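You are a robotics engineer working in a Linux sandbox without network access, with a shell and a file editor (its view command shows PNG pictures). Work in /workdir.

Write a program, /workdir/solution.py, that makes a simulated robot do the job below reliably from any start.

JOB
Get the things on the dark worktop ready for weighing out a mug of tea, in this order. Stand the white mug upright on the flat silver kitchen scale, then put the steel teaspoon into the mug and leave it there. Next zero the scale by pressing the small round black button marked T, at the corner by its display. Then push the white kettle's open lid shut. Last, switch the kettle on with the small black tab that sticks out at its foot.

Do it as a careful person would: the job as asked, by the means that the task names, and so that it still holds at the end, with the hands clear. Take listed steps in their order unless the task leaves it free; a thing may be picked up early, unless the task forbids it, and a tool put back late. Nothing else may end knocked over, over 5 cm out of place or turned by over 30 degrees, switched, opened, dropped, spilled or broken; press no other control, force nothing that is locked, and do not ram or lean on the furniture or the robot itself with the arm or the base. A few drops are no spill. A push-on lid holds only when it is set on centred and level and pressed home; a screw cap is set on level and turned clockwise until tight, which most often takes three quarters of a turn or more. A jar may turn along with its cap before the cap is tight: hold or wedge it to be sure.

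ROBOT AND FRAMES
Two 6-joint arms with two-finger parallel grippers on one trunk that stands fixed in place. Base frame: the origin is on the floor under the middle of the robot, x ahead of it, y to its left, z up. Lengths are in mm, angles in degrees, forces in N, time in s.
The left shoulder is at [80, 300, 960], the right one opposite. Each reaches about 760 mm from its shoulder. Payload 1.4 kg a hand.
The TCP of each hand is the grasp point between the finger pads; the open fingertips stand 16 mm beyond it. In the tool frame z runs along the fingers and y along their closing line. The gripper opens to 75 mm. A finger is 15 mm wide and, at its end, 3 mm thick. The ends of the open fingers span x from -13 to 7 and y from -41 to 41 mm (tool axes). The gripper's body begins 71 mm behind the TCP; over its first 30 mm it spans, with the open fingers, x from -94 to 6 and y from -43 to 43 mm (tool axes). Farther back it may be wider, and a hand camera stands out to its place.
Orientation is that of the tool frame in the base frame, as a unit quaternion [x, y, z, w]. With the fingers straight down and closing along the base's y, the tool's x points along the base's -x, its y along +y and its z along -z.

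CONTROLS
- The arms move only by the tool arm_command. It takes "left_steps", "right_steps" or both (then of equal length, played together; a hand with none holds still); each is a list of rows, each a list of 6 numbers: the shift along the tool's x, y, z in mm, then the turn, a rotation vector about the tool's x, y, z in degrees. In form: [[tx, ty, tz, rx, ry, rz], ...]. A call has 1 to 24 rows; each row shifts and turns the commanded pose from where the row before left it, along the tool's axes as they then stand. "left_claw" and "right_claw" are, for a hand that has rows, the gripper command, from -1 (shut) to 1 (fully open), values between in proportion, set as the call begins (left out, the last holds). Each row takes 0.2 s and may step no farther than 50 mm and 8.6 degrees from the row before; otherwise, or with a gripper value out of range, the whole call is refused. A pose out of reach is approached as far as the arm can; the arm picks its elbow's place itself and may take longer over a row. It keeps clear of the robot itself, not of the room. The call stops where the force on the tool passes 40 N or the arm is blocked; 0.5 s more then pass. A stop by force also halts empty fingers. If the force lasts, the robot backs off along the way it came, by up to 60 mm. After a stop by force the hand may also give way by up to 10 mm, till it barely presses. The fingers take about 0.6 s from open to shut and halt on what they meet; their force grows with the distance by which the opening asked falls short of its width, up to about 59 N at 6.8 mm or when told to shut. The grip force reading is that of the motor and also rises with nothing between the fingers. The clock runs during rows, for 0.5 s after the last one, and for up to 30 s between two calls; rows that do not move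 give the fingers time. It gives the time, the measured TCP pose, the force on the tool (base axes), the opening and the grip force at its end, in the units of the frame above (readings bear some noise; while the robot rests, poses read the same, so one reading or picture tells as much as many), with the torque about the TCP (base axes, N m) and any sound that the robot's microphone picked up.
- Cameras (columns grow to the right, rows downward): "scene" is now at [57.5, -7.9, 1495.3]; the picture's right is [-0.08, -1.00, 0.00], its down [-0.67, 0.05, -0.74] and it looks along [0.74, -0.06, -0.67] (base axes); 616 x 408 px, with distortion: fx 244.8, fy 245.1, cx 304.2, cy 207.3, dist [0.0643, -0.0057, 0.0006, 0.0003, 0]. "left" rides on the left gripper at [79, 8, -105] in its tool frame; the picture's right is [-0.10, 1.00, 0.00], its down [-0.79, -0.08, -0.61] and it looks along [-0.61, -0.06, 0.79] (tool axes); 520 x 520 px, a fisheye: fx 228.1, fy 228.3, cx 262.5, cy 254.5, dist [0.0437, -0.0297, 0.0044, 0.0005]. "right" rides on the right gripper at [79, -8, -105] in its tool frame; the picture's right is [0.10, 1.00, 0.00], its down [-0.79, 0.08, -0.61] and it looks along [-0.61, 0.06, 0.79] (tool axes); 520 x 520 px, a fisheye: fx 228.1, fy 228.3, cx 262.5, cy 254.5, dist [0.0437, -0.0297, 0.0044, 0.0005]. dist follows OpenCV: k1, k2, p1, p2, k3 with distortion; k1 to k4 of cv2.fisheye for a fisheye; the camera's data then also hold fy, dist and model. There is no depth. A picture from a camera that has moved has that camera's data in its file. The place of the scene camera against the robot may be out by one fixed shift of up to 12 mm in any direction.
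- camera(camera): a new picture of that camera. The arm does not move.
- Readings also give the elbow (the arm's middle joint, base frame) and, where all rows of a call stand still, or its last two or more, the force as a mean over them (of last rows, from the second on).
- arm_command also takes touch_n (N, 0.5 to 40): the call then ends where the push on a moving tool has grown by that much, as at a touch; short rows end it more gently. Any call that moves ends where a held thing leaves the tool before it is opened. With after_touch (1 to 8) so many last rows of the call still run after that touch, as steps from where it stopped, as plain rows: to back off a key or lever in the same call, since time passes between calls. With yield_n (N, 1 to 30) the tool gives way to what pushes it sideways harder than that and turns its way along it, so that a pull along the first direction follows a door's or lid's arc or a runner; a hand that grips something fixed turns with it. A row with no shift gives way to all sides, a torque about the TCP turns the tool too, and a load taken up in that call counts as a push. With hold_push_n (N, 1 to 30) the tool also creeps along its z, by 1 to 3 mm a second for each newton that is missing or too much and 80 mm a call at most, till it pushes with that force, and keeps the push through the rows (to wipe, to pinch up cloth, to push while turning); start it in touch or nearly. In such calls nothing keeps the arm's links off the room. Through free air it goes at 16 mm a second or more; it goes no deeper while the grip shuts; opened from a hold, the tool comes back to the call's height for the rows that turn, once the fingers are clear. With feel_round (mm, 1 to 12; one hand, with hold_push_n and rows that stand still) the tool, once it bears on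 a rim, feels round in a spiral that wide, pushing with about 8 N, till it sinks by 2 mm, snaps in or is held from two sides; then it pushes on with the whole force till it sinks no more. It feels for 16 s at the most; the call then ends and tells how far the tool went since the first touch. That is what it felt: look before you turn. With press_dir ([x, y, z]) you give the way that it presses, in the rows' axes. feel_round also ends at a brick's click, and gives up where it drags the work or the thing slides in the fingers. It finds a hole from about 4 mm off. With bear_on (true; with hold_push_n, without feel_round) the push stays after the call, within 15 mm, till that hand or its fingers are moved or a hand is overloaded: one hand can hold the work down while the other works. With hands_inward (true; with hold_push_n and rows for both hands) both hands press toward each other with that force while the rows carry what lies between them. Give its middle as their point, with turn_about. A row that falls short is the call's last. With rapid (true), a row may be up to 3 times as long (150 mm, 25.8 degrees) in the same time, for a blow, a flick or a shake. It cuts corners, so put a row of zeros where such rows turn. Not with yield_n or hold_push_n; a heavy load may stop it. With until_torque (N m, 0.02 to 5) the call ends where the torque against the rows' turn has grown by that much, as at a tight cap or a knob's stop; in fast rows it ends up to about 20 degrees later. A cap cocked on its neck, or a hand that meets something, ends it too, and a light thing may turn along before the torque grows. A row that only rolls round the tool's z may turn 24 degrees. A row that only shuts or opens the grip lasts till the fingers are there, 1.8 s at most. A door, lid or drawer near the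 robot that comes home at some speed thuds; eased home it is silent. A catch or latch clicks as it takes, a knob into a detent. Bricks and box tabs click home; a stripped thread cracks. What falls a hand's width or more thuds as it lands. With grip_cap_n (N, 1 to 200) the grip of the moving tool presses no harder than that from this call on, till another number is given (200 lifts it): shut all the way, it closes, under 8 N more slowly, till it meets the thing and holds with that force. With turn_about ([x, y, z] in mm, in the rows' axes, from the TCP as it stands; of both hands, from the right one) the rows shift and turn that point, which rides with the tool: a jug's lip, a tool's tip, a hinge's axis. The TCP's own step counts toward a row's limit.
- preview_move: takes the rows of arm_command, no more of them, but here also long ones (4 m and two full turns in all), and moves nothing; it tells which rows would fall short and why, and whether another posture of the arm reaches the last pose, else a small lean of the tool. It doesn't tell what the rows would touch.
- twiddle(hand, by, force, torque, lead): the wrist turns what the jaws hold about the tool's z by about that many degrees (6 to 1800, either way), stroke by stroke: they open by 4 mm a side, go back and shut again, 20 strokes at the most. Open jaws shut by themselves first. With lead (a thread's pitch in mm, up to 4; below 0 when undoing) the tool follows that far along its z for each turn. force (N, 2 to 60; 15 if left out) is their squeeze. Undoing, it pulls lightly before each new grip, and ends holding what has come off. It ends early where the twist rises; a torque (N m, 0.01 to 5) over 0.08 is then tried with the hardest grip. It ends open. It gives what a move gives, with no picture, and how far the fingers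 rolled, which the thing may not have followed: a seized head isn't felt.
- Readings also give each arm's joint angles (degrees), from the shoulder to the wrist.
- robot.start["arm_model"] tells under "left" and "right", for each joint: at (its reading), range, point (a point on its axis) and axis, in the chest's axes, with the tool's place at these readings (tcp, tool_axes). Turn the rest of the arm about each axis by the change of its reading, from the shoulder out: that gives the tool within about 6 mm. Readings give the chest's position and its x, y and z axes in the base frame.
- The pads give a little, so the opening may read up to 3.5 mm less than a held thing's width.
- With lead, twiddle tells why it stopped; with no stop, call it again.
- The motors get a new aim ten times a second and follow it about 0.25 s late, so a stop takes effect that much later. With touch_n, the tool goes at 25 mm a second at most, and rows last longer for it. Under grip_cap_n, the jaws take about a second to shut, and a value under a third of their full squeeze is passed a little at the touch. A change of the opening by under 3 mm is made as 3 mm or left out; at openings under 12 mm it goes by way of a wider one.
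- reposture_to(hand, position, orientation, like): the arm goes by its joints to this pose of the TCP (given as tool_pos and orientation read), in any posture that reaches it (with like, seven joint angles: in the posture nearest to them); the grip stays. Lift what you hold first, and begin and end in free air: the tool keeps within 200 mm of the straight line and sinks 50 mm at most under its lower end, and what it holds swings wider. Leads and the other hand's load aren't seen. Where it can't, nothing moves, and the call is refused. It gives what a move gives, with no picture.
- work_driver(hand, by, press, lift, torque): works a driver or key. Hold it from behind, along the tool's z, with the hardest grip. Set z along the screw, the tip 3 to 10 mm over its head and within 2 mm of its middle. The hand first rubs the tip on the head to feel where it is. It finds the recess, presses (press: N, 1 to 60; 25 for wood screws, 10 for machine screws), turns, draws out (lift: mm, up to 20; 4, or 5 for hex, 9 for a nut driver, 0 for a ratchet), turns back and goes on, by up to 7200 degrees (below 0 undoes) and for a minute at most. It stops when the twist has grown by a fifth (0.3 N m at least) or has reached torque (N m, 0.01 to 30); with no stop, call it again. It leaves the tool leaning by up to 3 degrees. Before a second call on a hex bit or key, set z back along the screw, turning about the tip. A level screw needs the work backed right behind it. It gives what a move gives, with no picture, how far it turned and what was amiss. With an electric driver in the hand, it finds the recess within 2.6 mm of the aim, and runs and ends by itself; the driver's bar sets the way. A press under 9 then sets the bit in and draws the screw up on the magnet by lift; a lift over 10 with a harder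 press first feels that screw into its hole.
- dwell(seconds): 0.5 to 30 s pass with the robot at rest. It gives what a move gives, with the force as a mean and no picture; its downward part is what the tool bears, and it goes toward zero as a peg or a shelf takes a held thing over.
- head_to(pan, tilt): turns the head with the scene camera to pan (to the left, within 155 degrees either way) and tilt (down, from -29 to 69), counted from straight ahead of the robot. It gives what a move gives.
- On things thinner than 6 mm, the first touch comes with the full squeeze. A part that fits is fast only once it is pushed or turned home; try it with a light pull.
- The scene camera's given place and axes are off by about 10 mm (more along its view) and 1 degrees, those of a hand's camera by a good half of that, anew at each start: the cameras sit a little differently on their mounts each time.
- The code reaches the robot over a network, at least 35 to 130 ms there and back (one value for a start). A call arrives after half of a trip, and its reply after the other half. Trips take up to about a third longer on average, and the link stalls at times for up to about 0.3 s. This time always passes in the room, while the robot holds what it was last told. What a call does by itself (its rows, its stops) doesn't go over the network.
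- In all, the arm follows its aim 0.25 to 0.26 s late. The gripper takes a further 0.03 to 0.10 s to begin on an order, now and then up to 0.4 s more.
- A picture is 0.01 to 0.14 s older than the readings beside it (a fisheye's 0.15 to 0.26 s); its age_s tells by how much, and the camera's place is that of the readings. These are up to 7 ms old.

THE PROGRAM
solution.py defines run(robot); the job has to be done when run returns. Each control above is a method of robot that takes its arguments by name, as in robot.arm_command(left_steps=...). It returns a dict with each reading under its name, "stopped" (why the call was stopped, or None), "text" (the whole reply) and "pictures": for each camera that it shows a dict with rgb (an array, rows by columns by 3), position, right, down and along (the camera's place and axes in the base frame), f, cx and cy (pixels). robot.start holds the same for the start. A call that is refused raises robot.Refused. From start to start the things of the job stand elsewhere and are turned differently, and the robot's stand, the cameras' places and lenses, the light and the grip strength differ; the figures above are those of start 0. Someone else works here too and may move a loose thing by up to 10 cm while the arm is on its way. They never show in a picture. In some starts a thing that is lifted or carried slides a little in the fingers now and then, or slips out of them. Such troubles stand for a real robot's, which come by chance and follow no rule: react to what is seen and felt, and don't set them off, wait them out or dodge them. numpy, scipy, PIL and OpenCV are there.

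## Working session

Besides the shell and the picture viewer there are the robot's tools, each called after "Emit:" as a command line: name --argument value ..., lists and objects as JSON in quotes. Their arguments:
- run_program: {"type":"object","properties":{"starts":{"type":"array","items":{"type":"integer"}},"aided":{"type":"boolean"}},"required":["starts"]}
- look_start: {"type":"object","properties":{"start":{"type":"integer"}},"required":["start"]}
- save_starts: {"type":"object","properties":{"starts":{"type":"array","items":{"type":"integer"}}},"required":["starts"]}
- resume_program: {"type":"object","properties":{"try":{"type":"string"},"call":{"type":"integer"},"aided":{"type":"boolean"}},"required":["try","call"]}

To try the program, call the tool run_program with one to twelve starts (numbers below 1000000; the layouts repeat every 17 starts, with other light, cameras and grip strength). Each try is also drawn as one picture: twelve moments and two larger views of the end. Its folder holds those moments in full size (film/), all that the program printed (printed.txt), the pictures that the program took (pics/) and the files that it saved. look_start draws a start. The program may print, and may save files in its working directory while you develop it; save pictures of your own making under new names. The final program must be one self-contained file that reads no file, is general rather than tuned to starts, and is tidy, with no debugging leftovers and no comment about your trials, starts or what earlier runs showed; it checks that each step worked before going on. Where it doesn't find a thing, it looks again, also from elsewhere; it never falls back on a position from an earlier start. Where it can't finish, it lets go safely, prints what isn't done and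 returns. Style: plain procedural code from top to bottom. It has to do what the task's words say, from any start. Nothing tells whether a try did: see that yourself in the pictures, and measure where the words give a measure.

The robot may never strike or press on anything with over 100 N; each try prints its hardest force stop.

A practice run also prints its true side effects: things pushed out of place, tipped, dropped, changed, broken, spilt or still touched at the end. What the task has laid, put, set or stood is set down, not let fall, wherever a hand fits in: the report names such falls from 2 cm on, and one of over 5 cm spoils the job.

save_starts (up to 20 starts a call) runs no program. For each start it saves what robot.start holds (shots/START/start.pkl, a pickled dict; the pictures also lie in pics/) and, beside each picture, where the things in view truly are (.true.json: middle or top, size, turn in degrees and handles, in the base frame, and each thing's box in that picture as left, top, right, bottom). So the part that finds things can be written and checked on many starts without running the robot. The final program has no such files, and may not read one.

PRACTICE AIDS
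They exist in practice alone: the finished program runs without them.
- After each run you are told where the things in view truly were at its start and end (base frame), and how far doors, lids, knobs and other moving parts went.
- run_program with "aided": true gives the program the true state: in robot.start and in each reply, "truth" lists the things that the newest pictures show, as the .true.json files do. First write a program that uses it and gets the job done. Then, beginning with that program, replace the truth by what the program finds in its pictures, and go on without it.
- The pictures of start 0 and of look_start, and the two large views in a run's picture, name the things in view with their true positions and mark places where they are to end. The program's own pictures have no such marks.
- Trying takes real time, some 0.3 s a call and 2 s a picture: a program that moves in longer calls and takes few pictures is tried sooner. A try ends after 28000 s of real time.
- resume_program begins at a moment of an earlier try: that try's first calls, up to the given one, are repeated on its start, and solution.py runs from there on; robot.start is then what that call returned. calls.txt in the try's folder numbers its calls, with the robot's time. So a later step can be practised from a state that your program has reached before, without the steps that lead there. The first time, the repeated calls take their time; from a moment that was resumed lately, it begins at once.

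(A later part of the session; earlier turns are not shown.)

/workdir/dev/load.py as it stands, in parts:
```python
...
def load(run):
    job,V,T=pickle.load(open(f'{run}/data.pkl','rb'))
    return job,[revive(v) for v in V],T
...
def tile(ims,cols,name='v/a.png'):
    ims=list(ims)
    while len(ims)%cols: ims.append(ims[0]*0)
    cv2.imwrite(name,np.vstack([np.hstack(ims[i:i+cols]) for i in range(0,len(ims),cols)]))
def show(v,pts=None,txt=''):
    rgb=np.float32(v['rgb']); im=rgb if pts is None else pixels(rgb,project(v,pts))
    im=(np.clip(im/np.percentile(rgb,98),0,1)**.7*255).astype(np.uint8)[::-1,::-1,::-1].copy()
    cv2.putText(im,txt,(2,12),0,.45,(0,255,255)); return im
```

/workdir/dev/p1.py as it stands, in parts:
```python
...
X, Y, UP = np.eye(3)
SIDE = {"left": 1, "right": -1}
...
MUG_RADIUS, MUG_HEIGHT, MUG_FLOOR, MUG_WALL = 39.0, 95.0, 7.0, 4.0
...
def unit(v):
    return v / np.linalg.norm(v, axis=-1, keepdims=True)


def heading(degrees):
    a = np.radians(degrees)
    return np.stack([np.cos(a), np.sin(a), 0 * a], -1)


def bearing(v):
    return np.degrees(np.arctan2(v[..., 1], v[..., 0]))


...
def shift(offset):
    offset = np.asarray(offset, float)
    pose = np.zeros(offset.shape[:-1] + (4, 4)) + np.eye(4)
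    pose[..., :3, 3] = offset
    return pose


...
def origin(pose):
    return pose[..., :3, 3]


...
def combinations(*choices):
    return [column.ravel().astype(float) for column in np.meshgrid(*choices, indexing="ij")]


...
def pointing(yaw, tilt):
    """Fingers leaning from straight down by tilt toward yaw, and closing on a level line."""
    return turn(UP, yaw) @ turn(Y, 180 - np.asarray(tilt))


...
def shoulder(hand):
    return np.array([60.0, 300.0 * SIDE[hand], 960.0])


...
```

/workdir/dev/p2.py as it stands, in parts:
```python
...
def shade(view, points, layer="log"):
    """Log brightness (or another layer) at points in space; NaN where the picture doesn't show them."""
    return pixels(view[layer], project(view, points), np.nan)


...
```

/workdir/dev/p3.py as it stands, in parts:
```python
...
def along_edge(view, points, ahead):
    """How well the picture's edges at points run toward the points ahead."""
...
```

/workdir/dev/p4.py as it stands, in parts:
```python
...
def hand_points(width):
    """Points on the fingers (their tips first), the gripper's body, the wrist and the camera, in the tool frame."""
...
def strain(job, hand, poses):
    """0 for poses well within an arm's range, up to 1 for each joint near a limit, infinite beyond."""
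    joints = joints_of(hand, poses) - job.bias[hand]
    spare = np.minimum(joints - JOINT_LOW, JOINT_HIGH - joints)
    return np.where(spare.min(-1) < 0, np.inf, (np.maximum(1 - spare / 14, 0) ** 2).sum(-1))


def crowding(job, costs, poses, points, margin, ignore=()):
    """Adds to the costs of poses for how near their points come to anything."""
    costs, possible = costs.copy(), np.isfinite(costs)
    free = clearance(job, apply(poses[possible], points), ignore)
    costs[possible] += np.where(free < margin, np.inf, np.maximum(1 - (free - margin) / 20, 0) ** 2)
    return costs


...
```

```bash
cd /workdir; cat dev/p4.py dev/p5.py
```

```text
# ---------------------------------------------------------------- moving

FAST, GENTLE, SLOW = (35.0, 7.0), (14.0, 3.0), (5.0, 1.5)
STILL = [[0.0] * 6]
NO_LOAD = (FINGERTIP, 0 * UP)


def hand_points(width):
    """Points on the fingers (their tips first), the gripper's body, the wrist and the camera, in the tool frame."""
    w = width / 2
    half = np.array([[7, w + 3, 16], [-4, w + 3, 16], [7, w + 11, -20], [-30, w + 9, -20], [7, w + 25, -50],
                     [-55, w + 25, -45], [-100, w + 10, -58], [6, 60, -78], [-45, 60, -78], [-94, 55, -78], [6, 0, -78],
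                     [-94, 40, -110], [-10, 30, -150], [-80, 30, -150], [-10, 30, -220], [-80, 30, -220],
                     [45, 12, -124], [86, 20, -106], [100, 20, -121], [86, 20, -136]])
    return np.stack([half, half * [1, -1, 1]], 1).reshape(-1, 3)


def posts(pose, parts):
    """Upright cylinders (x, y, radius, top), given as (reach, yaw, radius, height) about a thing."""
    return [(*apply(pose, reach * heading(yaw))[:2], radius, pose[2, 3] + height) for reach, yaw, radius, height in parts]


def clearance(job, points, ignore=()):
    """The least distance from each set of points to the worktop and to what stands on it."""
    standing = []
    if job.kettle is not None:
        standing += posts(job.kettle, [(0, 0, 92, 30), (0, 0, 80, 218), (112, 0, 25, 205), (85, 180, 25, 218), (112, TAB_YAW, 18, 44)])
        if not job.lid_shut:
            standing += posts(job.kettle, [(62, 0, 60, 335)])
    if job.mug is not None and "mug" not in ignore:
        standing += posts(job.mug, [(0, 0, 40, MUG_HEIGHT), (60, 0, 18, 90)] + [(0, 0, 60, 145)] * job.spoon_in)
    if job.spoon is not None and "spoon" not in ignore and not job.spoon_in:
        standing += posts(job.spoon, [(45, 0, 24, 14), (10, 0, 12, 14), (-20, 0, 14, 10), (-55, 0, 16, 8)])
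    z = points[..., 2]
    least = z - (-np.inf if "top" in ignore else job.top)
    for x, y, radius, top in standing:
        least = np.minimum(least, np.maximum(np.hypot(points[..., 0] - x, points[..., 1] - y) - radius, z - top))
    if job.scale is not None and "scale" not in ignore:
        least = np.minimum(least, (np.abs(apply(invert(job.scale), points) + 50 * UP) - [*SCALE_HALF, 50]).max(-1))
    return least.min(-1)


def strain(job, hand, poses):
    """0 for poses well within an arm's range, up to 1 for each joint near a limit, infinite beyond."""
    joints = joints_of(hand, poses) - job.bias[hand]
    spare = np.minimum(joints - JOINT_LOW, JOINT_HIGH - joints)
    return np.where(spare.min(-1) < 0, np.inf, (np.maximum(1 - spare / 14, 0) ** 2).sum(-1))


def crowding(job, costs, poses, points, margin, ignore=()):
    """Adds to the costs of poses for how near their points come to anything."""
    costs, possible = costs.copy(), np.isfinite(costs)
    free = clearance(job, apply(poses[possible], points), ignore)
    costs[possible] += np.where(free < margin, np.inf, np.maximum(1 - (free - margin) / 20, 0) ** 2)
    return costs


def line(start, goal):
    return nudge(start, np.linspace(0, 1, 25)[:, None] * gap(start, goal))


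def sweep(hand, stations):
    """Poses along even turns of the joints through these sets of joint angles."""
    return pose_of(hand, np.vstack([np.linspace(a, b, 25) for a, b in zip(stations, stations[1:])]))


def rows_along(path, speed):
    """Rows for arm_command that ease in and out along a path of poses, in calls that fit."""
    steps = gap(path[:-1], path[1:])
    effort = np.maximum(np.linalg.norm(steps[:, :3], axis=1) / speed[0], np.linalg.norm(steps[:, 3:], axis=1) / speed[1])
    effort = np.r_[0, np.cumsum(effort + 1e-6)]
    calls = int(effort[-1] // 17) + 1
    count = int(effort[-1] / calls + 4)
    pace = np.minimum(np.minimum(np.arange(count), np.arange(count)[::-1]) + 1, 3)
    at = np.interp(np.r_[0, np.cumsum(np.tile(pace, calls))] * effort[-1] / pace.sum() / calls, effort, np.arange(len(path)))
    index = np.minimum(at.astype(int), len(steps) - 1)
    poses = nudge(path[index], steps[index] * (at - index)[:, None])
    return gap(np.eye(4), invert(poses[:-1]) @ poses[1:]).reshape(calls, count, 6).tolist()


def command(job, hand, rows, **options):
    job.reply = job.robot.arm_command(**{hand + "_steps": rows}, **options)
    if job.reply["stopped"]:
        job.aim[hand], job.load[hand] = read_pose(job, hand), NO_LOAD
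    return not job.reply["stopped"]


def steer(job, hand, aims, speed):
    """Takes the commanded pose along a path; tells whether nothing stopped it."""
    calls = rows_along(np.concatenate([job.aim[hand][None], aims]), speed)
    job.aim[hand] = aims[-1]
    return all(command(job, hand, rows + STILL) for rows in calls)


def lag(job, hand):
    """How far the hand trails its aim, beyond what its load accounts for."""
    return gap(braced(hand, read_pose(job, hand), *job.load[hand]), job.aim[hand])


def follow(job, hand, path, speed, fresh=False):
    """Moves along a path that begins at the hand, which keeps its lag or, if fresh, sheds it on the way."""
    lags = lag(job, hand) * np.linspace(1, 1 - fresh, len(path))[:, None]
    return steer(job, hand, nudge(braced(hand, as_read(job, hand, path), *job.load[hand]), lags), speed)


def move(job, hand, goal, speed=GENTLE):
    return follow(job, hand, line(true_pose(job, hand), goal), speed)


def miss(job, hand, goal):
    return np.linalg.norm(origin(goal) - origin(true_pose(job, hand)))


def settle(job, hand, goal, within=2.5):
    """Asks again for the rest of the way, of which friction keeps a part; tells whether the hand got there."""
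    for _ in range(4):
        rest = gap(true_pose(job, hand), goal)
        if np.linalg.norm(rest.reshape(2, 3), axis=1).max() < within or not move(job, hand, nudge(goal, -0.15 * rest)):
            break
    return miss(job, hand, goal) < 8


def exert(job, hand, force, point=FINGERTIP):
    """Lets a point of the tool bear upward with a force or, below zero, press down."""
    here, trailing = read_pose(job, hand), lag(job, hand)
    job.load[hand] = (point, force * UP)
    return steer(job, hand, line(job.aim[hand], nudge(braced(hand, here, *job.load[hand]), trailing)), GENTLE)


def set_fingers(job, hand, width, squeeze=200):
    command(job, hand, STILL * 7, grip_cap_n=squeeze, **{hand + "_claw": 2 * width / FULL_OPENING - 1})


def travel(job, hand, goal, load=None, ignore=()):
    """Swings the arm to a pose by the shortest of several ways that keeps clear of everything."""
    start = true_pose(job, hand)
    points = hand_points(opening(job, hand))
    points = points if load is None else np.vstack([points, load])
    ends = np.array([start, goal])
    need = min(25, clearance(job, apply(ends, points), ignore).min() - 3)
    first, last = joints_of(hand, ends)
    ways = []
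    for rise, back in ((0, 0), (40, 0), (40, 60), (90, 40), (90, 120), (150, 80), (150, 180), (220, 200)):
        raised = shift(rise * UP - back * unit((origin(ends) - shoulder(hand)) * [1, 1, 0])) @ ends
        between = np.clip(joints_of(hand, raised) - job.bias[hand], JOINT_LOW, JOINT_HIGH) + job.bias[hand]
        path = sweep(hand, [first, *between, last] if rise else [first, last])
        ways.append((min(clearance(job, apply(path, points), ignore).min(), need), path))
    free, path = max(ways, key=lambda way: way[0])
    if free < min(need, 5):
        raise Stuck("there is no free way for the %s arm" % hand)
    job.drift[hand] = np.zeros(6)
    if not follow(job, hand, path, FAST if load is None else GENTLE, fresh=True) and (load is None or holding(job, hand)):
        raise Stuck("the %s arm met something on its way" % hand)


def park(job, hand):
    rest = shift([300, 480 * SIDE[hand], job.top + 150]) @ pointing(25 * SIDE[hand], 30)
    if np.linalg.norm(origin(true_pose(job, hand)) - origin(rest)) > 50:
        travel(job, hand, rest)


def reach(job, hand, goal):
    """Takes an empty hand to a pose, with the other one out of the way."""
    park(job, "left" if hand == "right" else "right")
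    travel(job, hand, goal)


def cheapest(costs, what):
    if not np.isfinite(costs).any():
        raise Stuck("neither arm can " + what)
    return np.unravel_index(np.argmin(costs), np.shape(costs))


def nearer_hand(point):
    return min(SIDE, key=lambda hand: np.linalg.norm(point - shoulder(hand)))


def look_at(job, hand, target, aside=0, far=210, slope=55):
    """A picture of a spot, from as near as can be to this distance, slope and angle to the arm's own direction."""
    swing, tip, distance, tilt = combinations(aside * np.array([1, 0.6, 0.3]) + [0, 15, -15], np.arange(25, 80, 10),
                                              far * np.array([1, 1.2, 1.5, 1.9, 2.4]), np.arange(15, 80, 10))
    yaw = bearing(target - shoulder(hand)) + swing
    poses = shift(target) @ pointing(yaw, 90 - tip) @ shift(-UP * distance[:, None])
    poses = shift(origin(poses)) @ pointing(yaw, tilt) @ shift(-origin(job.mount[hand]))
    costs = (strain(job, hand, poses) + np.abs(swing - aside) / 30 + np.abs(tip - slope) / 20 + 2 * distance / far
             + np.where((tip + tilt > 66) & (tip + tilt < 105), np.abs(tip + tilt - 85) / 60, np.inf))
    reach(job, hand, poses[cheapest(crowding(job, costs, poses, hand_points(FULL_OPENING), 25), "look there")])
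    return look(job, hand)


def steepest(job, hand, point, least_tilt):
    """The pose at a point, heading away from the shoulder, that looks down as far as the arm allows."""
    poses = shift(point) @ pointing(bearing(point - shoulder(hand)), np.arange(least_tilt, 80.0, 4))
    return poses[np.isfinite(strain(job, hand, poses)).argmax()]


def survey(job, forward, height, sideways):
    """Pictures of the whole worktop, from the head and from three places with each hand."""
    for hand in SIDE:
        park(job, hand)
    views = [look(job, None)]
    for hand, stations in (("left", (330, 180, 30)), ("right", (-430, -260, -90))):
        for y in stations:
            travel(job, hand, steepest(job, hand, np.array([forward, y + sideways, job.top + height]), 28))
            views.append(look(job, hand))
        park(job, hand)
    return views


def begin(robot):
    job = SimpleNamespace(robot=robot, reply=robot.start, top=905.0, keys=[], edges=None, mount={},
                          bias={hand: np.zeros(6) for hand in SIDE}, drift={hand: np.zeros(6) for hand in SIDE},
                          kettle=None, scale=None, mug=None, spoon=None, scale_moved=False, spoon_in=False, lid_shut=False)
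    job.aim = {hand: read_pose(job, hand) for hand in SIDE}
    job.load = {hand: NO_LOAD for hand in SIDE}
    for hand in SIDE:
        move(job, hand, shift([-30, 0, 95]) @ true_pose(job, hand), FAST)
    job.reply = robot.head_to(pan=-10, tilt=45)
    return job


# ---------------------------------------------------------------- planning a transfer

BACK_OFF, LIFT, ATTEMPTS = 70.0, 38.0, 12
OPENINGS = {"mug": 46.0, "spoon": 32.0}
WEIGHTS = {"mug": 3.0, "spoon": 0.25}
SQUEEZES = {"mug": 200.0, "spoon": 18.0}


def outline(thing):
    """Points on a thing, in its own frame."""
    if thing == "spoon":
        middle, half = spoon_shape()
        return np.vstack([(middle + half)[::5], (middle - half)[::5]])
    ring = MUG_RADIUS * heading(np.arange(0, 360, 30.0))
    return np.vstack([ring, ring + MUG_HEIGHT * UP, [[62, 0, 26], [77, 0, 50]]])


def mug_grips():
    """Pinches of the mug's wall, away from its handle: the tool's pose in the mug's frame, twice, and a cost."""
    angle, side, tilt = combinations(np.arange(60, 301, 15), (90, -90), (35, 45, 55))
    end = 11 * np.cos(np.radians(tilt))
    depth = (36 - end) / np.tan(np.radians(tilt))
    tip = ((MUG_RADIUS - MUG_WALL / 2) * heading(angle) + (18 - end)[:, None] * heading(angle + side)
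           + (MUG_HEIGHT - depth)[:, None] * UP)
    grips = shift(tip) @ pointing(angle + side, tilt) @ shift(-FINGERTIP)
    return grips, grips, np.maximum(1.5 - np.abs(wrap(angle)) / 70, 0) + np.maximum(tilt - 45, 0) / 25


def spoon_grips():
    """Pinches of the spoon's handle: the tool's pose in the spoon's frame before and after they line it up, and a cost."""
    yaw, tilt, lean, askew = combinations((0, 180), (-12, 0, 12, 24, 35, 45), (0, 12, -12, 24, -24), (0, 20, -20, 40, -40))
    held = turn(X, lean) @ pointing(yaw, tilt) @ shift([-2, 0, -11])
    held = shift(-UP * apply(held, hand_points(6)[:4])[..., 2].min(1, keepdims=True)) @ held
    return shift(-25 * X) @ turn(UP, askew) @ held, shift(-25 * X) @ held, (lean / 13) ** 2 + (askew / 25) ** 2


def mug_goals(job):
    """Poses of the mug on the pan, each with a pose to come to it from, and a cost."""
    off, direction, yaw = combinations((0, 9, 18), np.arange(0, 360, 60), np.arange(0, 360, 15))
    goals = job.scale @ shift(PAN + off[:, None] * heading(direction)) @ turn(UP, yaw)
    by_button = np.maximum(1 - np.abs(wrap(yaw - bearing(BUTTON - PAN))) / 70, 0)
    return goals, shift((LIFT - SCALE_HEIGHT) * UP) @ goals, (off / 18) ** 2 + by_button


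def spoon_goals(job):
    """Poses of the spoon, bowl down and just off the mug's floor, each with one over the rim, and a cost."""
    lean, direction, spin = combinations((4, 12, 20, 28), np.arange(0, 360, 30), np.arange(0, 360, 15))
    upright = turn(UP, direction) @ turn(Y, lean) @ turn(UP, spin) @ turn(Y, 90) @ shift(-SPOON_TIP)
    low = (MUG_FLOOR + 13) * UP - 32 * np.tan(np.radians(lean))[:, None] * heading(direction)
    return shift(origin(job.mug) + low) @ upright, shift(origin(job.mug) + (MUG_HEIGHT + 20) * UP) @ upright, (lean / 18) ** 2


def work_cost(job, hand, thing, tools, above):
    """The cost of gripping or letting go at these poses, and of coming and going."""
    costs = strain(job, hand, tools)
    possible = np.isfinite(costs)
    costs[possible] += (strain(job, hand, above[possible]) + strain(job, hand, tools[possible] @ shift(-BACK_OFF * UP))) / 2
    points = hand_points(OPENINGS[thing])
    costs = crowding(job, costs, tools, points[4:], 7, (thing,))
    return crowding(job, costs, tools, points[:4], 5, (thing, "top"))


def table_cost(job, hand, thing, tools):
    return work_cost(job, hand, thing, tools, shift(LIFT * UP) @ tools)


def way_cost(job, thing, start, ends):
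    """The cost of carrying a thing low and straight to each of these poses."""
    change = gap(start, ends) * [1, 1, 0, 1, 1, 1]
    costs = np.zeros(len(ends))
    for share in np.linspace(0.15, 1, 8) if thing == "mug" else ():
        poses = nudge(shift(LIFT * UP) @ start, share * change)
        costs = np.maximum(costs, crowding(job, np.zeros(len(ends)), poses, outline(thing), 4, (thing, "top", "scale", "spoon")))
    return costs + np.linalg.norm(change[:, :2], axis=1) / 1000


def plan_transfer(job, thing):
    """The next move of a thing: to its goal if one arm can take it there, or else to a spot from which one can."""
    start = getattr(job, thing)
    grips, held, grip_cost = mug_grips() if thing == "mug" else spoon_grips()
    goals, entries, goal_cost = mug_goals(job) if thing == "mug" else spoon_goals(job)
    kinds, kind = np.unique(held, axis=0, return_inverse=True)
    kind = kind.ravel()
    take = {hand: grip_cost + table_cost(job, hand, thing, start @ grips) for hand in SIDE}
    finish = {hand: (goal_cost + work_cost(job, hand, thing, goals @ kinds[:, None], entries @ kinds[:, None]))[kind]
              for hand in SIDE}
    options = []
    for hand in SIDE:
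        costs = take[hand][:, None] + finish[hand] + way_cost(job, thing, start, goals)
        g, n = np.unravel_index(costs.argmin(), costs.shape)
        options.append((costs.min(), hand, g, goals[n], entries[n], True))
    if min(option[0] for option in options) > 2.5:
        x, y, yaw = combinations(np.arange(390, 660, 25), np.arange(-250, 251, 25), np.arange(0, 360, 20))
        spots = shift(np.column_stack([x, y, 0 * x + job.top])) @ turn(UP, yaw)
        spot_cost = np.where(inland(job, apply(spots, outline(thing))).min(1) > 20, 2.5, np.inf)
        spot_cost = crowding(job, spot_cost, spots, outline(thing), 14, (thing, "top"))
        spots, spot_cost = spots[np.isfinite(spot_cost)], spot_cost[np.isfinite(spot_cost)]
        onward = np.full(len(spots), np.inf)
        for hand in SIDE:
            rest = grip_cost + finish[hand].min(1)
            for g in np.argsort(rest)[:60]:
                onward = np.minimum(onward, rest[g] + table_cost(job, hand, thing, spots @ grips[g]))
        spot_cost = spot_cost + onward + way_cost(job, thing, start, spots)
        for hand in SIDE:
            for g in np.argsort(take[hand])[:40]:
                costs = take[hand][g] + spot_cost + table_cost(job, hand, thing, spots @ held[g])
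                if np.isfinite(costs).any():
                    options.append((costs.min(), hand, g, spots[costs.argmin()], shift(LIFT * UP) @ spots[costs.argmin()], False))
    cost, hand, g, goal, entry, final = options[cheapest([option[0] for option in options], "move the " + thing)[0]]
    return SimpleNamespace(hand=hand, grip=grips[g], held=held[g], goal=goal, entry=entry, final=final, cost=cost)
```

```bash
cd /workdir; cat dev/p6.py; cat dev/debug.py dev/load.py dev/t.py dev/brief.py
```

```text
# ---------------------------------------------------------------- looking for things and carrying them

def area(point, radius):
    return point[:2] - radius, point[:2] + radius


def looks_round(job, hand, target):
    return [look_at(job, hand, target, aside) for aside in (0, 45, -45)]


def search(job, find, near, what, views=None):
    """Looks for a thing round where it should be, from three sides, and then all over the worktop."""
    if near is not None:
        found = find(job, views or looks_round(job, nearer_hand(near), near + 30 * UP), *area(near, 150))
        if found is not None:
            return found
    for forward, height, sideways in ((490, 175, 50), (460, 200, -30)):
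        found = find(job, survey(job, forward, height, sideways)[1:], *WORKTOP)
        if found is not None:
            return found
    raise Stuck("the %s was not found" % what)


def seen_in_place(job, thing, view):
    """The thing's pose by a close view, or None if it doesn't show where it was."""
    if thing == "spoon":
        return job.spoon if fit_spoon([view], job.spoon)[0] > 0.7 else None
    score, foot = find_round([view], around(origin(job.mug), 120, 5.0), MUG_SHAPE, 1)
    return frame(foot, job.mug[:3, :3]) if score > 0.3 and np.linalg.norm(foot - origin(job.mug)) < 15 else None


def back_off(job, hand):
    move(job, hand, shift(10 * UP) @ true_pose(job, hand) @ shift(-BACK_OFF * UP))


def let_go(job, hand, width):
    exert(job, hand, 0)
    for step in (14, width):
        set_fingers(job, hand, step)
    back_off(job, hand)
    set_fingers(job, hand, FULL_OPENING)


def grasp(job, thing, plan):
    """Grips the thing and lifts it a little; tells whether it is in the hand."""
    hand, tool = plan.hand, getattr(job, thing) @ plan.grip
    set_fingers(job, hand, OPENINGS[thing])
    settle(job, hand, tool @ shift(-BACK_OFF * UP), 4)
    ready = tool if thing == "mug" else shift(12 * UP) @ tool
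    move(job, hand, ready)
    if miss(job, hand, ready) > 15 or not settle(job, hand, ready):
        return False
    if thing == "spoon":
        move(job, hand, shift(-4 * UP) @ tool, SLOW)
        exert(job, hand, -1)
    set_fingers(job, hand, 0, SQUEEZES[thing])
    if holding(job, hand):
        exert(job, hand, WEIGHTS[thing], origin(invert(plan.held)))
        if move(job, hand, shift(LIFT * UP) @ tool, SLOW):
            settle(job, hand, shift(LIFT * UP) @ tool, 5)
    return holding(job, hand)


def deliver(job, thing, plan):
    """Carries the held thing to the plan's goal and lowers it; tells whether it stayed in the hand."""
    hand, entry, goal = plan.hand, plan.entry @ plan.held, plan.goal @ plan.held
    if thing == "mug":
        move(job, hand, entry)
    else:
        travel(job, hand, entry, apply(invert(plan.held), outline(thing)), (thing,))
    view = look(job, hand)
    if not holding(job, hand):
        return False
    if thing == "mug" and plan.final and scale_has_moved(job, [view, look(job, None)]):
        goal = job.mug @ plan.held
        entry, job.scale_moved = shift(LIFT * UP) @ goal, True
        move(job, hand, entry)
    settle(job, hand, entry, 3)
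    if holding(job, hand) and move(job, hand, shift(-3 * UP) @ goal, SLOW):
        exert(job, hand, -0.5 * (thing == "mug"), job.load[hand][0])
    look(job, hand)
    return holding(job, hand)


def hop(job, thing, check):
    """One try at moving a thing to its goal or toward it; returns where on the worktop it should now be."""
    plan, start = plan_transfer(job, thing), getattr(job, thing)
    reach(job, plan.hand, start @ plan.grip @ shift(-BACK_OFF * UP))
    seen = seen_in_place(job, thing, look(job, plan.hand))
    if seen is None and check:
        return origin(start), False
    setattr(job, thing, start if seen is None else seen)
    if grasp(job, thing, plan):
        deliver(job, thing, plan)
    left = true_pose(job, plan.hand) @ invert(plan.held)
    if thing == "mug":
        job.mug = shift(resting(job, origin(left))) @ turn(UP, bearing(left[:3, 0]))
    let_go(job, plan.hand, OPENINGS[thing])
    return resting(job, origin(left)), True


def press_pose(job, point, yaws, tilts):
    """The hand and pose that best put the shut fingertips on a point, the first yaw and tilt being the wish."""
    yaw, tilt = combinations(yaws, tilts)
    poses = shift(point) @ pointing(yaw, tilt) @ shift(-FINGERTIP)
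    wish = np.abs(wrap(yaw - yaws[0])) / 90 + np.abs(tilt - tilts[0]) / 20
    costs = [crowding(job, wish + strain(job, hand, poses) + strain(job, hand, shift(35 * UP) @ poses), poses,
                      hand_points(0)[4:], 8) for hand in SIDE]
    h, n = cheapest(costs, "reach the control")
    return list(SIDE)[h], poses[n]


def press(job, hand, tool, force):
    """Presses straight down with the shut fingertips at this pose, and draws back."""
    set_fingers(job, hand, 0)
    move(job, hand, shift(10 * UP) @ tool)
    if settle(job, hand, shift(10 * UP) @ tool, 2):
        move(job, hand, shift(-2 * UP) @ tool, SLOW)
        exert(job, hand, -force)
        exert(job, hand, 0)
    move(job, hand, shift(35 * UP) @ tool)
    set_fingers(job, hand, FULL_OPENING)


# ---------------------------------------------------------------- the steps

def map_the_worktop(job):
    for forward, height, sideways in ((470, 180, 0), (440, 200, 40), (480, 170, -40)):
        job.keys, job.kettle, job.scale = [], None, None
        views = survey(job, forward, height, sideways)
        job.mount = {hand: camera_mount([view for view in views if view["hand"] == hand]) for hand in SIDE}
        if build_map(job, views) and build_map(job, views):
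            job.kettle, job.scale = find_kettle(job, views, *WORKTOP), find_scale(job, views, *WORKTOP)
        if job.kettle is not None and job.scale is not None:
            job.mug = find_mug(job, views, *WORKTOP)
            job.spoon = find_spoon(job, views[1:], *WORKTOP)
            return
    raise Stuck("the kettle and the scale were not both found")


def stand_mug_on_scale(job):
    if job.mug is None:
        job.mug = search(job, find_mug, None, "mug")
    tried = True
    for _ in range(ATTEMPTS):
        before = origin(job.mug)
        near, tried = hop(job, "mug", tried)
        if job.scale_moved:
            job.scale, job.scale_moved = search(job, find_scale, origin(job.scale), "scale"), False
        job.mug = search(job, find_mug, near, "mug")
        if mug_is_on_pan(job):
            return
        tried = tried or np.linalg.norm(origin(job.mug) - before) > 15
    raise Stuck("the mug would not get onto the scale")


def put_spoon_in_mug(job):
    near, tried = None if job.spoon is None else origin(job.spoon), True
    for _ in range(ATTEMPTS):
        job.spoon = search(job, find_spoon, near, "spoon")
        near, tried = hop(job, "spoon", tried or np.linalg.norm(origin(job.spoon) - near) > 15)
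        if tried and np.linalg.norm(near - origin(job.mug)) < 110:
            views = looks_round(job, nearer_hand(near), origin(job.mug) + 70 * UP)
            job.mug = search(job, find_mug, origin(job.mug), "mug", views)
            if not mug_is_on_pan(job):
                raise Stuck("the mug is no longer on the scale")
            job.spoon_in = spoon_is_in_mug(job, views)
            if job.spoon_in:
                return
    raise Stuck("the spoon would not get into the mug")


def zero_scale(job):
    for force in (5, 6, 7, 7):
        button = apply(job.scale, BUTTON)
        yaws = bearing(button - shoulder(nearer_hand(button))) + np.array([0, 15, -15, 30, -30, 50, -50])
        hand, tool = press_pose(job, button, yaws, (25, 35, 45))
        reach(job, hand, shift(35 * UP) @ tool)
        score, seen = find_button([look(job, hand)], button, 12)
        if score > 0.25:
            press(job, hand, shift(seen - button) @ tool, force)
            if any(display_reads_zero(job, look_at(job, hand, apply(job.scale, DISPLAY), aside, 170)) for aside in (0, -35)):
                return
        job.scale = search(job, find_scale, origin(job.scale), "scale")
    raise Stuck("the display would not read zero")


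def lid_stroke(job):
    """The hand, and its way, that best take the lid down with the fingertips, beside its knob."""
    options = []
    for hand in SIDE:
        side = np.sign(apply(invert(job.kettle), shoulder(hand))[1])
        tips = apply(job.kettle @ shift(HINGE) @ turn(Y, np.r_[107, np.linspace(85, 0, 18)]), np.array([-68, 30 * side, 14]))
        yaw, tilt = combinations(bearing(tips[9] - shoulder(hand)) + np.array([0, 10, -10]), np.arange(80, 116, 5))
        paths = shift(tips) @ (pointing(yaw, tilt) @ shift(-FINGERTIP))[:, None]
        costs = strain(job, hand, paths).mean(1) + (tilt - 80) / 20 + np.abs(heading(yaw) @ job.kettle[:3, 0])
        options.append((costs.min(), hand, paths[costs.argmin()]))
    return options[cheapest([option[0] for option in options], "reach the lid")[0]][1:]


def shut_lid(job):
    for _ in range(3):
        hand, path = lid_stroke(job)
        reach(job, hand, path[0] @ shift(-80 * UP))
        look(job, hand)
        set_fingers(job, hand, 0)
        move(job, hand, path[0])
        settle(job, hand, path[0], 4)
        follow(job, hand, np.concatenate([true_pose(job, hand)[None], path[1:]]), SLOW)
        exert(job, hand, -2.5)
        down = true_pose(job, hand)[2, 3] < path[-1][2, 3] + 10
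        exert(job, hand, 0)
        for pose in (shift(30 * UP) @ path[-1], path[-1] @ shift(-110 * UP) , path[0] @ shift(-80 * UP)):
            move(job, hand, pose)
        job.lid_shut = down and not lid_stands_open(job, look(job, hand))
        set_fingers(job, hand, FULL_OPENING)
        if job.lid_shut:
            return
        job.kettle = search(job, find_kettle, origin(job.kettle), "kettle")
    raise Stuck("the lid would not shut")


def switch_kettle_on(job):
    for force in (5, 6, 7, 7):
        tab = apply(job.kettle, 111 * heading(TAB_YAW) + 42 * UP)
        views = [look_at(job, nearer_hand(tab), tab + 30 * UP, aside, slope=40) for aside in (-40, 0)]
        job.kettle = search(job, find_kettle, origin(job.kettle), "kettle", views)
        tab = apply(job.kettle, 111 * heading(TAB_YAW) + 42 * UP)
        yaws = bearing(origin(job.kettle) - tab) + np.array([0, 15, -15, 30, -30, 45, -45])
        hand, tool = press_pose(job, tab, yaws, (40, 45, 50, 55))
        standoff = shift(35 * UP) @ tool @ shift(-20 * UP)
        reach(job, hand, standoff)
        look(job, hand)
        press(job, hand, tool, force)
        move(job, hand, standoff)
        if lamp_is_lit(job, look(job, hand)):
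            return
    raise Stuck("the kettle's lamp would not light")


def withdraw(job, hand):
    """Lowers whatever a hand still holds till it bears on something, lets go, and parks the hand."""
    if holding(job, hand):
        for _ in range(25):
            if lag(job, hand)[2] < -18 or not move(job, hand, shift(-12 * UP) @ true_pose(job, hand), SLOW):
                break
        let_go(job, hand, OPENINGS["spoon"])
    park(job, hand)


def run(robot):
    job = begin(robot)
    steps = [("stand the mug on the scale", stand_mug_on_scale), ("put the spoon into the mug", put_spoon_in_mug),
             ("zero the scale", zero_scale), ("shut the kettle's lid", shut_lid), ("switch the kettle on", switch_kettle_on)]
    try:
        map_the_worktop(job)
        while steps:
            steps[0][1](job)
            steps.pop(0)
    except (Stuck, robot.Refused) as reason:
        print("Stopped: %s. Not done: %s." % (reason, ", ".join(name for name, _ in steps)))
    for hand in SIDE:
        try:
            withdraw(job, hand)
        except (Stuck, robot.Refused) as reason:
            print("The %s hand is not parked: %s." % (hand, reason))


# ======== development logging (not part of the final program)
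import pickle as _pk, time as _tm, traceback as _tb, functools as _ft
_LOG, _VIEWS, _STACK, _JOB = [], [], [], []
def _n(v, d=0):
    return " ".join(("%." + str(d) + "f") % x for x in np.ravel(v))
def _p(pose):
    return "None" if pose is None else "[%s yaw %.0f]" % (_n(origin(pose)), bearing(pose[:3, 0]))
def _say(s):
    _LOG.append("  " * len(_STACK) + s)
def _wrap(name, before=None, after=None):
    f = globals()[name]
    def g(*a, **k):
        _say(name + " " + (before(*a, **k) if before else ""))
        _STACK.append(name); t = _tm.process_time()
        try:
            r = f(*a, **k)
        finally:
            _STACK.pop()
        if after: _say("= " + after(r, *a, **k) + " (%.1fs)" % (_tm.process_time() - t))
        return r
    globals()[name] = g
_CALLS = [0]
def _count(robot):
    class R:
        Refused, start = robot.Refused, robot.start
        def __getattr__(self, n):
            def f(**k):
                _CALLS[0] += 1
                return getattr(robot, n)(**k)
            return f
    return R()
_command, _look, _run, _begin, _follow = command, look, run, begin, follow
def command(job, hand, rows, **o):
    r = _command(job, hand, rows, **o); q = job.reply; width = (o[hand + '_claw'] + 1) * 37.5 if hand + '_claw' in o else None
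    extra = [l for l in q["text"].splitlines() if not l.startswith(("left", "right", "chest", "head pan", "t:", "stopped"))]
    _say("#%d t%.0f %s %s tip[%s] F%s lag[%s] w%.1f g%.0f %s %s" % (_CALLS[0], q["t"], hand[0], "" if width is None else "W%d" % width, _n(apply(true_pose(job, hand), FINGERTIP) - job.top * UP, 1),
         _n(q[hand + "_contact_force"][2]), _n(lag(job, hand)), opening(job, hand), q[hand + "_grasp_force"], q["stopped"] or "", (" ".join(extra) + " " + str(q.get("sound", "")))[:300]))
    return r
def follow(job, hand, path, speed, **o):
    r = _follow(job, hand, path, speed, **o)
    _LOG[-1] += " miss[%s]" % _n(gap(path[-1], true_pose(job, hand))[:3])
    return r
_exert = exert
def exert(job, hand, force, *a):
    r = _exert(job, hand, force, *a)
    _LOG[-1] += " EXERT %.1f" % force
    return r
def look(job, hand):
    v = _look(job, hand); v["tag"] = "/".join(_STACK); v["call"] = _CALLS[0]
    if hand: v["width"] = opening(job, hand)
    v["state"] = {k: getattr(job, k, None) for k in ("mug", "spoon", "scale", "kettle")}
    _VIEWS.append(v); _say("#%d LOOK %d %s drift[%s]" % (_CALLS[0], len(_VIEWS) - 1, hand, _n(job.drift[hand], 1) if hand else ""))
    return v
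def begin(robot):
    _JOB.append(_begin(_count(robot))); return _JOB[0]
_wrap("map_the_worktop", after=lambda r, j: "top %.1f kettle %s scale %s mug %s spoon %s" % (j.top, _p(j.kettle), _p(j.scale), _p(j.mug), _p(j.spoon)))
_wrap("plan_transfer", lambda j, t: t + _p(getattr(j, t)), lambda r, j, t: "%s final=%s cost %.1f goal %s J[%s] -> J[%s]" % (r.hand, r.final, r.cost, _p(r.goal), _n(joints_of(r.hand, getattr(j, t) @ r.grip)), _n(joints_of(r.hand, r.goal @ r.held))))
_wrap("search", lambda j, f, n, w, *a: w + (" near " + _n(n) if n is not None else ""), lambda r, *a: _p(r))
_wrap("seen_in_place", None, lambda r, *a: _p(r))
for _f in ("grasp", "deliver", "scale_has_moved", "spoon_is_in_mug", "display_reads_zero", "lid_stands_open", "lamp_is_lit"): _wrap(_f, None, lambda r, *a: str(r))
for _f in ("stand_mug_on_scale", "put_spoon_in_mug", "zero_scale", "shut_lid", "switch_kettle_on", "press", "survey"): _wrap(_f)
def run(robot):
    try:
        _run(robot)
    except Exception:
        print(_tb.format_exc()[-700:])
    job = _JOB[0]
    keep = ("rgb", "hand", "place", "given", "joints", "mount", "f", "fy", "cx", "cy", "dist", "model", "tag", "width", "position", "right", "down", "along", "call", "state")
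    job.robot = job.keys = job.reply = None
    _pk.dump((job, [{k: v[k] for k in keep if k in v} for v in _VIEWS], None), open("data.pkl", "wb"))
    open("log.txt", "w").write("\n".join(_LOG) + "\n")
import pickle,glob,time,warnings,sys
for f in sorted(glob.glob('dev/p[1-9].py')): exec(open(f).read())
np.set_printoptions(precision=1,suppress=True,linewidth=220)
def revive(v):
    n=new_view(v,v['hand'],v['given']@invert(v['mount']) if v['hand'] else None,v.get('width',75)); n.update(v); return n
def load(run):
    job,V,T=pickle.load(open(f'{run}/data.pkl','rb'))
    return job,[revive(v) for v in V],T
RUNS=sorted(glob.glob('runs/00[78]_*'),key=lambda r:int(r.split('start')[1]))
def tile(ims,cols,name='v/a.png'):
    ims=list(ims)
    while len(ims)%cols: ims.append(ims[0]*0)
    cv2.imwrite(name,np.vstack([np.hstack(ims[i:i+cols]) for i in range(0,len(ims),cols)]))
def show(v,pts=None,txt=''):
    rgb=np.float32(v['rgb']); im=rgb if pts is None else pixels(rgb,project(v,pts))
    im=(np.clip(im/np.percentile(rgb,98),0,1)**.7*255).astype(np.uint8)[::-1,::-1,::-1].copy()
    cv2.putText(im,txt,(2,12),0,.45,(0,255,255)); return im
exec(open('dev/load.py').read())
def handle_score(job, views, w=(1.5,3.0), mode=0):
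    yaw, reach, lean, askew = combinations(np.arange(0, 360, 3), (28, 31, 34, 37), (0.15, 0.3, 0.45, 0.6), (-0.3, -0.15, 0, 0.15, 0.3))
    rise = np.linspace(-24, 36, 16)[:, None]
    way = UP + lean[:, None] * heading(yaw) + askew[:, None] * heading(yaw + 90)
    points = (reach[:, None] * heading(yaw))[:, None] + way[:, None] * rise
    rim = origin(job.mug) + MUG_HEIGHT * UP
    total = 0
    for view in views:
        sight = origin(view["place"]) - rim - points
        crossing = points - sight * points[..., 2:] / sight[..., 2:]
        shown = (points[..., 2] > 0) | (np.linalg.norm(crossing, axis=-1) < MUG_RADIUS - MUG_WALL)
        across = unit(np.cross(way[:, None], sight))
        if mode==0:
            e = [along_edge(view, rim + points + side * across, rim + points + side * across + way[:, None]) for side in (2.5, -2.5)]
            f = np.minimum(*e)+np.mean(e,0)
        else:
            e = [along_edge(view, rim + points + side * across, rim + points + side * across + way[:, None]) for side in (2.5, -2.5)]
            far = [along_edge(view, rim + points + side * across, rim + points + side * across + way[:, None]) for side in (9, -9)]
            f = np.minimum(*e)+np.mean(e,0)-np.maximum(np.mean(far,0),0)
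        total = total + (np.nan_to_num(f) * shown).mean(1)
    return total.max() / len(views)
for r in sorted(glob.glob('runs/012_*')):
  job,V,T=load(r)
  pos=[v for v in V if v['tag']=='put_spoon_in_mug'][-3:]
  neg=[v for v in V if v['tag']=='stand_mug_on_scale/search'][-3:]
  t=time.time()
  out=[]
  for vs in (pos,neg):
    feet = resting(job, around(origin(job.mug),150,6.0)); sc,foot=find_round(vs,feet,MUG_SHAPE,1)
    far=feet[np.linalg.norm(feet-origin(job.mug),axis=1)>50]; 
    out.append('mug %.2f d%.0f (else %.2f) spoon %.2f %.2f'%(sc,np.linalg.norm(foot-origin(job.mug)),find_round(vs,far,MUG_SHAPE,1)[0],handle_score(job,vs),handle_score(job,vs,mode=1)))
  print(r[5:],' | '.join(out), '%.1fs'%(time.time()-t))
import sys,re,glob
for r in sorted(sum((glob.glob(a) for a in sys.argv[1:]),[])):
    L=open(r+'/log.txt').read().splitlines(); out=[]; stack={}
    for l in L:
        d=len(l)-len(l.lstrip()); t=l.strip()
        if t.startswith('#'):
            m=re.search(r' w([\d.]+) g\d+ +(.*)',t)
            if m:
                x=re.sub(r'miss\[.*?\]|EXERT \S+','',m.group(2)).strip()
                if x: out.append('<%s %s %s>'%(t.split()[0],re.search(r'tip\[.*?\]',t).group(0),re.sub(r'stopped in row \d+ \(\w+ hand\): |; the commanded.*','',x)[:70]))
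                if ' W0 ' in t and stack.get(d-2,'').startswith('grasp'): out.append('w'+m.group(1))
        elif t.startswith('='):
            f=stack.get(d,'').split()[0]; v=t.split()
            if f=='plan_transfer': out.append('| %s %s%s %s'%(stack[d].split()[1][:2],v[1][0],'F' if 'True' in v[2] else 'h',v[4]))
            elif f=='seen_in_place':
                if v[1]=='None': out.append('NOTSEEN')
            elif f in('grasp','deliver'):
                if v[1]!='True': out.append(f.upper()+'-FAIL')
            elif f in('scale_has_moved','lid_stands_open'):
                if v[1]!='False': out.append(f.upper())
            elif f in('spoon_is_in_mug','display_reads_zero','lamp_is_lit'):
                if v[1]!='True': out.append('NOT-'+f)
            elif f=='map_the_worktop' and 'None' in t: out.append(t)
        elif t:
            stack[d]=t
            if t.startswith('survey') and d and not stack.get(0,'').startswith('map'): out.append('SURVEY')
    print(r.split('/')[1],' '.join(out), open(r+'/printed.txt').read()[:300].strip())
```

```bash
cd /workdir; cat > dev/t2.py <<'EOF'
exec(open('dev/load.py').read())
ims=[]
for r in sorted(glob.glob('runs/012_*')):
  job,V,T=load(r)
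  pos=[v for v in V if v['tag']=='put_spoon_in_mug'][-3:]
  neg=[v for v in V if v['tag']=='stand_mug_on_scale/search'][-3:]
  for v in pos+neg:
    c=origin(job.mug)+90*UP
    z=unit(c-origin(v['place'])); x=unit(np.cross(z,UP)); y=np.cross(z,x)
    u=np.linspace(75,-75,200)
    pts=c+u[:,None,None]*y+u[None,:,None]*x
    ims.append(show(v,pts,r[-2:]))
tile(ims,6)
EOF
python3 dev/t2.py
```

```text
(no output)
```

View /workdir/v/a.png

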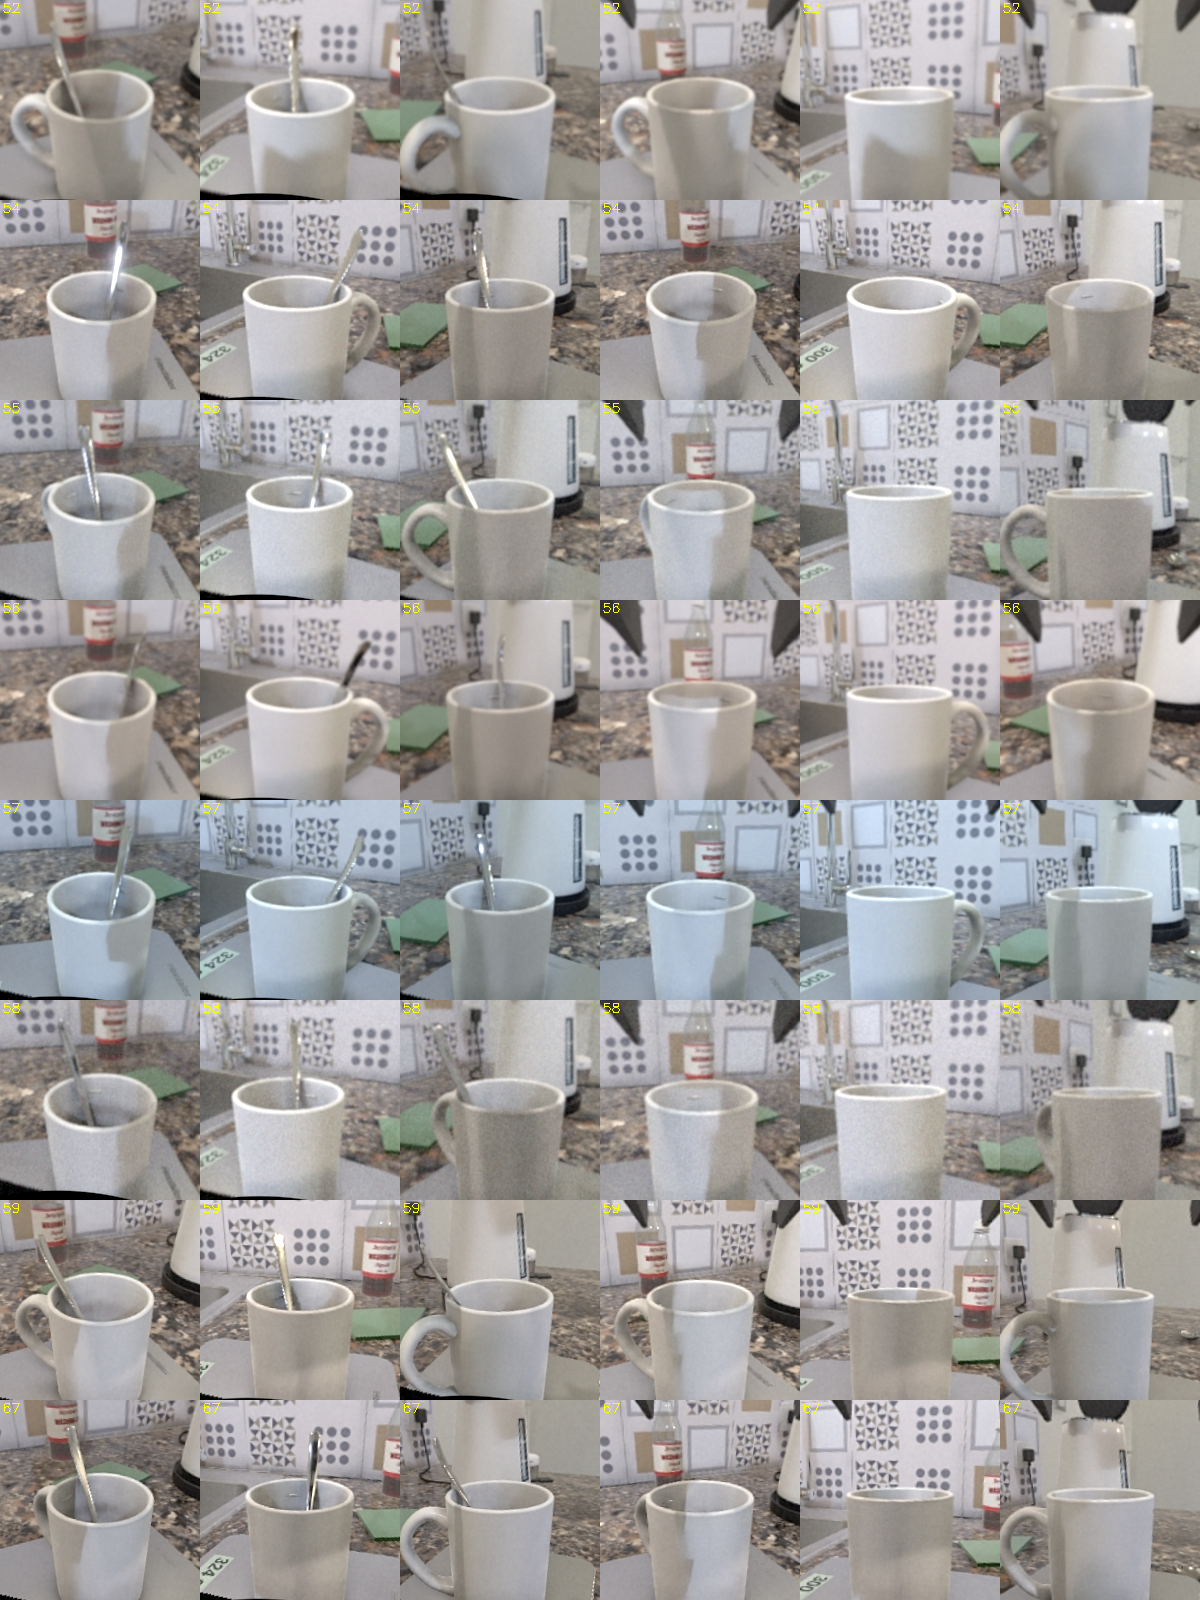

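```bash
cd /workdir; cat > dev/t.py <<'EOF'
exec(open('dev/load.py').read())
def handle_score(job, views, mode=0):
    yaw, reach, lean, askew = combinations(np.arange(0, 360, 3), (26, 29, 32, 35), (0.15, 0.3, 0.45, 0.6), (-0.3, -0.15, 0, 0.15, 0.3))
    rise = np.linspace(-36, 36, 25)[:, None]
    way = UP + lean[:, None] * heading(yaw) + askew[:, None] * heading(yaw + 90)
    points = (reach[:, None] * heading(yaw))[:, None] + way[:, None] * rise
    rim = origin(job.mug) + MUG_HEIGHT * UP
    tot=[0,0]; wt=[1,1]
    for view in views:
        sight = origin(view["place"]) - rim - points
        crossing = points - sight * points[..., 2:] / sight[..., 2:]
        inside = np.linalg.norm(crossing, axis=-1) < MUG_RADIUS - MUG_WALL-2
        above = (points[..., 2] > 0) & ~inside
        across = unit(np.cross(way[:, None], sight))
        e = [along_edge(view, rim + points + side * across, rim + points + side * across + way[:, None]) for side in (2.5, -2.5)]
        f = np.nan_to_num(np.minimum(*e)+np.mean(e,0))
        if mode:
            l,a,on,b,r=(shade(view,rim+points+s*across) for s in (-6,-1.5,0,1.5,6))
            g=np.maximum(np.minimum(l,r)-np.minimum(np.minimum(a,b),on),np.maximum(np.maximum(a,b),on)-np.maximum(l,r))
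            g=np.nan_to_num(np.tanh(g/0.2))
        else: g=f
        tot[0]=tot[0]+(g*inside).sum(1); wt[0]=wt[0]+inside.sum(1)
        tot[1]=tot[1]+(f*above).sum(1); wt[1]=wt[1]+above.sum(1)
    a,b=tot[0]/(wt[0]+5),tot[1]/(wt[1]+5)
    k=(a+b).argmax()
    return '%.2f(%.2f %.2f)'%(a[k]+b[k],a[k],b[k])
for r in sorted(glob.glob('runs/012_*')):
  job,V,T=load(r)
  pos=[v for v in V if v['tag']=='put_spoon_in_mug'][-3:]
  neg=[v for v in V if v['tag']=='stand_mug_on_scale/search'][-3:]
  out=[]
  for vs in (pos,neg):
    out.append('%s %s'%(handle_score(job,vs),handle_score(job,vs,mode=1)))
  rim=origin(job.mug)+95*UP
  print(r[5:],' | '.join(out), origin(job.mug), [(int(np.degrees(np.arcsin(unit(origin(v['place'])-rim)[2]))),int(np.linalg.norm(origin(v['place'])-rim))) for v in pos])
  best=[]
  for hand in SIDE:
    swing,tip,distance,tilt=combinations([0,15,-15,30,-30],np.arange(25,85,5),[130,150,170,200,240],np.arange(15,110,5))
    yaw=bearing(rim-shoulder(hand))+swing
    poses = shift(rim) @ pointing(yaw, 90 - tip) @ shift(-UP * distance[:, None])
    poses = shift(origin(poses)) @ pointing(yaw, tilt) @ shift(-origin(job.mount[hand]))
    job.spoon_in=True
    c=crowding(job,strain(job,hand,poses)+np.where((tip+tilt>66)&(tip+tilt<135),0,np.inf),poses,hand_points(75),15)
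    k=np.argmax(np.where(c<1.5,tip-distance/1000,-1)); best.append((hand,tip[k],distance[k],tilt[k]))
  print('    ',best)
EOF
python3 dev/t.py
```

```text
012_start52 0.76(0.59 0.17) 0.92(0.69 0.23) | 0.21(0.09 0.12) 0.32(0.30 0.02) [621.8 103.4 925.1] [(29, 200), (19, 203), (19, 199)]
     [('left', np.float64(50.0), np.float64(130.0), np.float64(80.0)), ('right', np.float64(40.0), np.float64(150.0), np.float64(90.0))]
012_start54 0.64(0.23 0.41) 0.99(0.58 0.41) | 0.14(0.08 0.07) 0.29(0.41 -0.12) [633.7 186.6 925. ] [(28, 199), (19, 203), (17, 195)]
     [('left', np.float64(55.0), np.float64(130.0), np.float64(75.0)), ('right', np.float64(35.0), np.float64(240.0), np.float64(95.0))]
012_start55 0.79(0.46 0.33) 1.09(0.72 0.37) | 0.18(0.10 0.08) 0.26(0.27 -0.01) [652.2 176.2 926.3] [(27, 197), (19, 201), (17, 199)]
     [('left', np.float64(50.0), np.float64(130.0), np.float64(80.0)), ('right', np.float64(30.0), np.float64(200.0), np.float64(100.0))]
012_start56 0.49(0.12 0.37) 0.85(0.49 0.37) | 0.15(0.11 0.04) 0.27(0.29 -0.02) [642.8 177.8 926.5] [(28, 199), (18, 201), (16, 196)]
     [('left', np.float64(50.0), np.float64(130.0), np.float64(75.0)), ('right', np.float64(35.0), np.float64(240.0), np.float64(95.0))]
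012_start57 0.55(0.28 0.27) 0.89(0.58 0.32) | 0.15(0.11 0.04) 0.33(0.19 0.14) [650.3 183.6 926.6] [(28, 200), (18, 201), (18, 203)]
     [('left', np.float64(50.0), np.float64(130.0), np.float64(80.0)), ('right', np.float64(30.0), np.float64(200.0), np.float64(100.0))]
012_start58 0.45(0.32 0.14) 0.66(0.49 0.17) | 0.15(0.10 0.05) 0.27(0.29 -0.02) [658.5 175.5 921.3] [(28, 194), (18, 200), (17, 193)]
     [('left', np.float64(50.0), np.float64(130.0), np.float64(80.0)), ('right', np.float64(35.0), np.float64(240.0), np.float64(95.0))]
012_start59 0.66(0.36 0.30) 0.75(0.40 0.35) | 0.35(0.17 0.18) 0.33(0.24 0.09) [586.1  36.  929. ] [(28, 200), (18, 202), (18, 199)]
     [('left', np.float64(50.0), np.float64(130.0), np.float64(80.0)), ('right', np.float64(50.0), np.float64(130.0), np.float64(80.0))]
012_start67 0.99(0.54 0.45) 1.18(0.69 0.48) | 0.41(0.21 0.20) 0.38(0.41 -0.03) [583.3  28.7 932.2] [(28, 204), (18, 207), (16, 201)]
     [('left', np.float64(50.0), np.float64(130.0), np.float64(75.0)), ('right', np.float64(45.0), np.float64(130.0), np.float64(80.0))]
```

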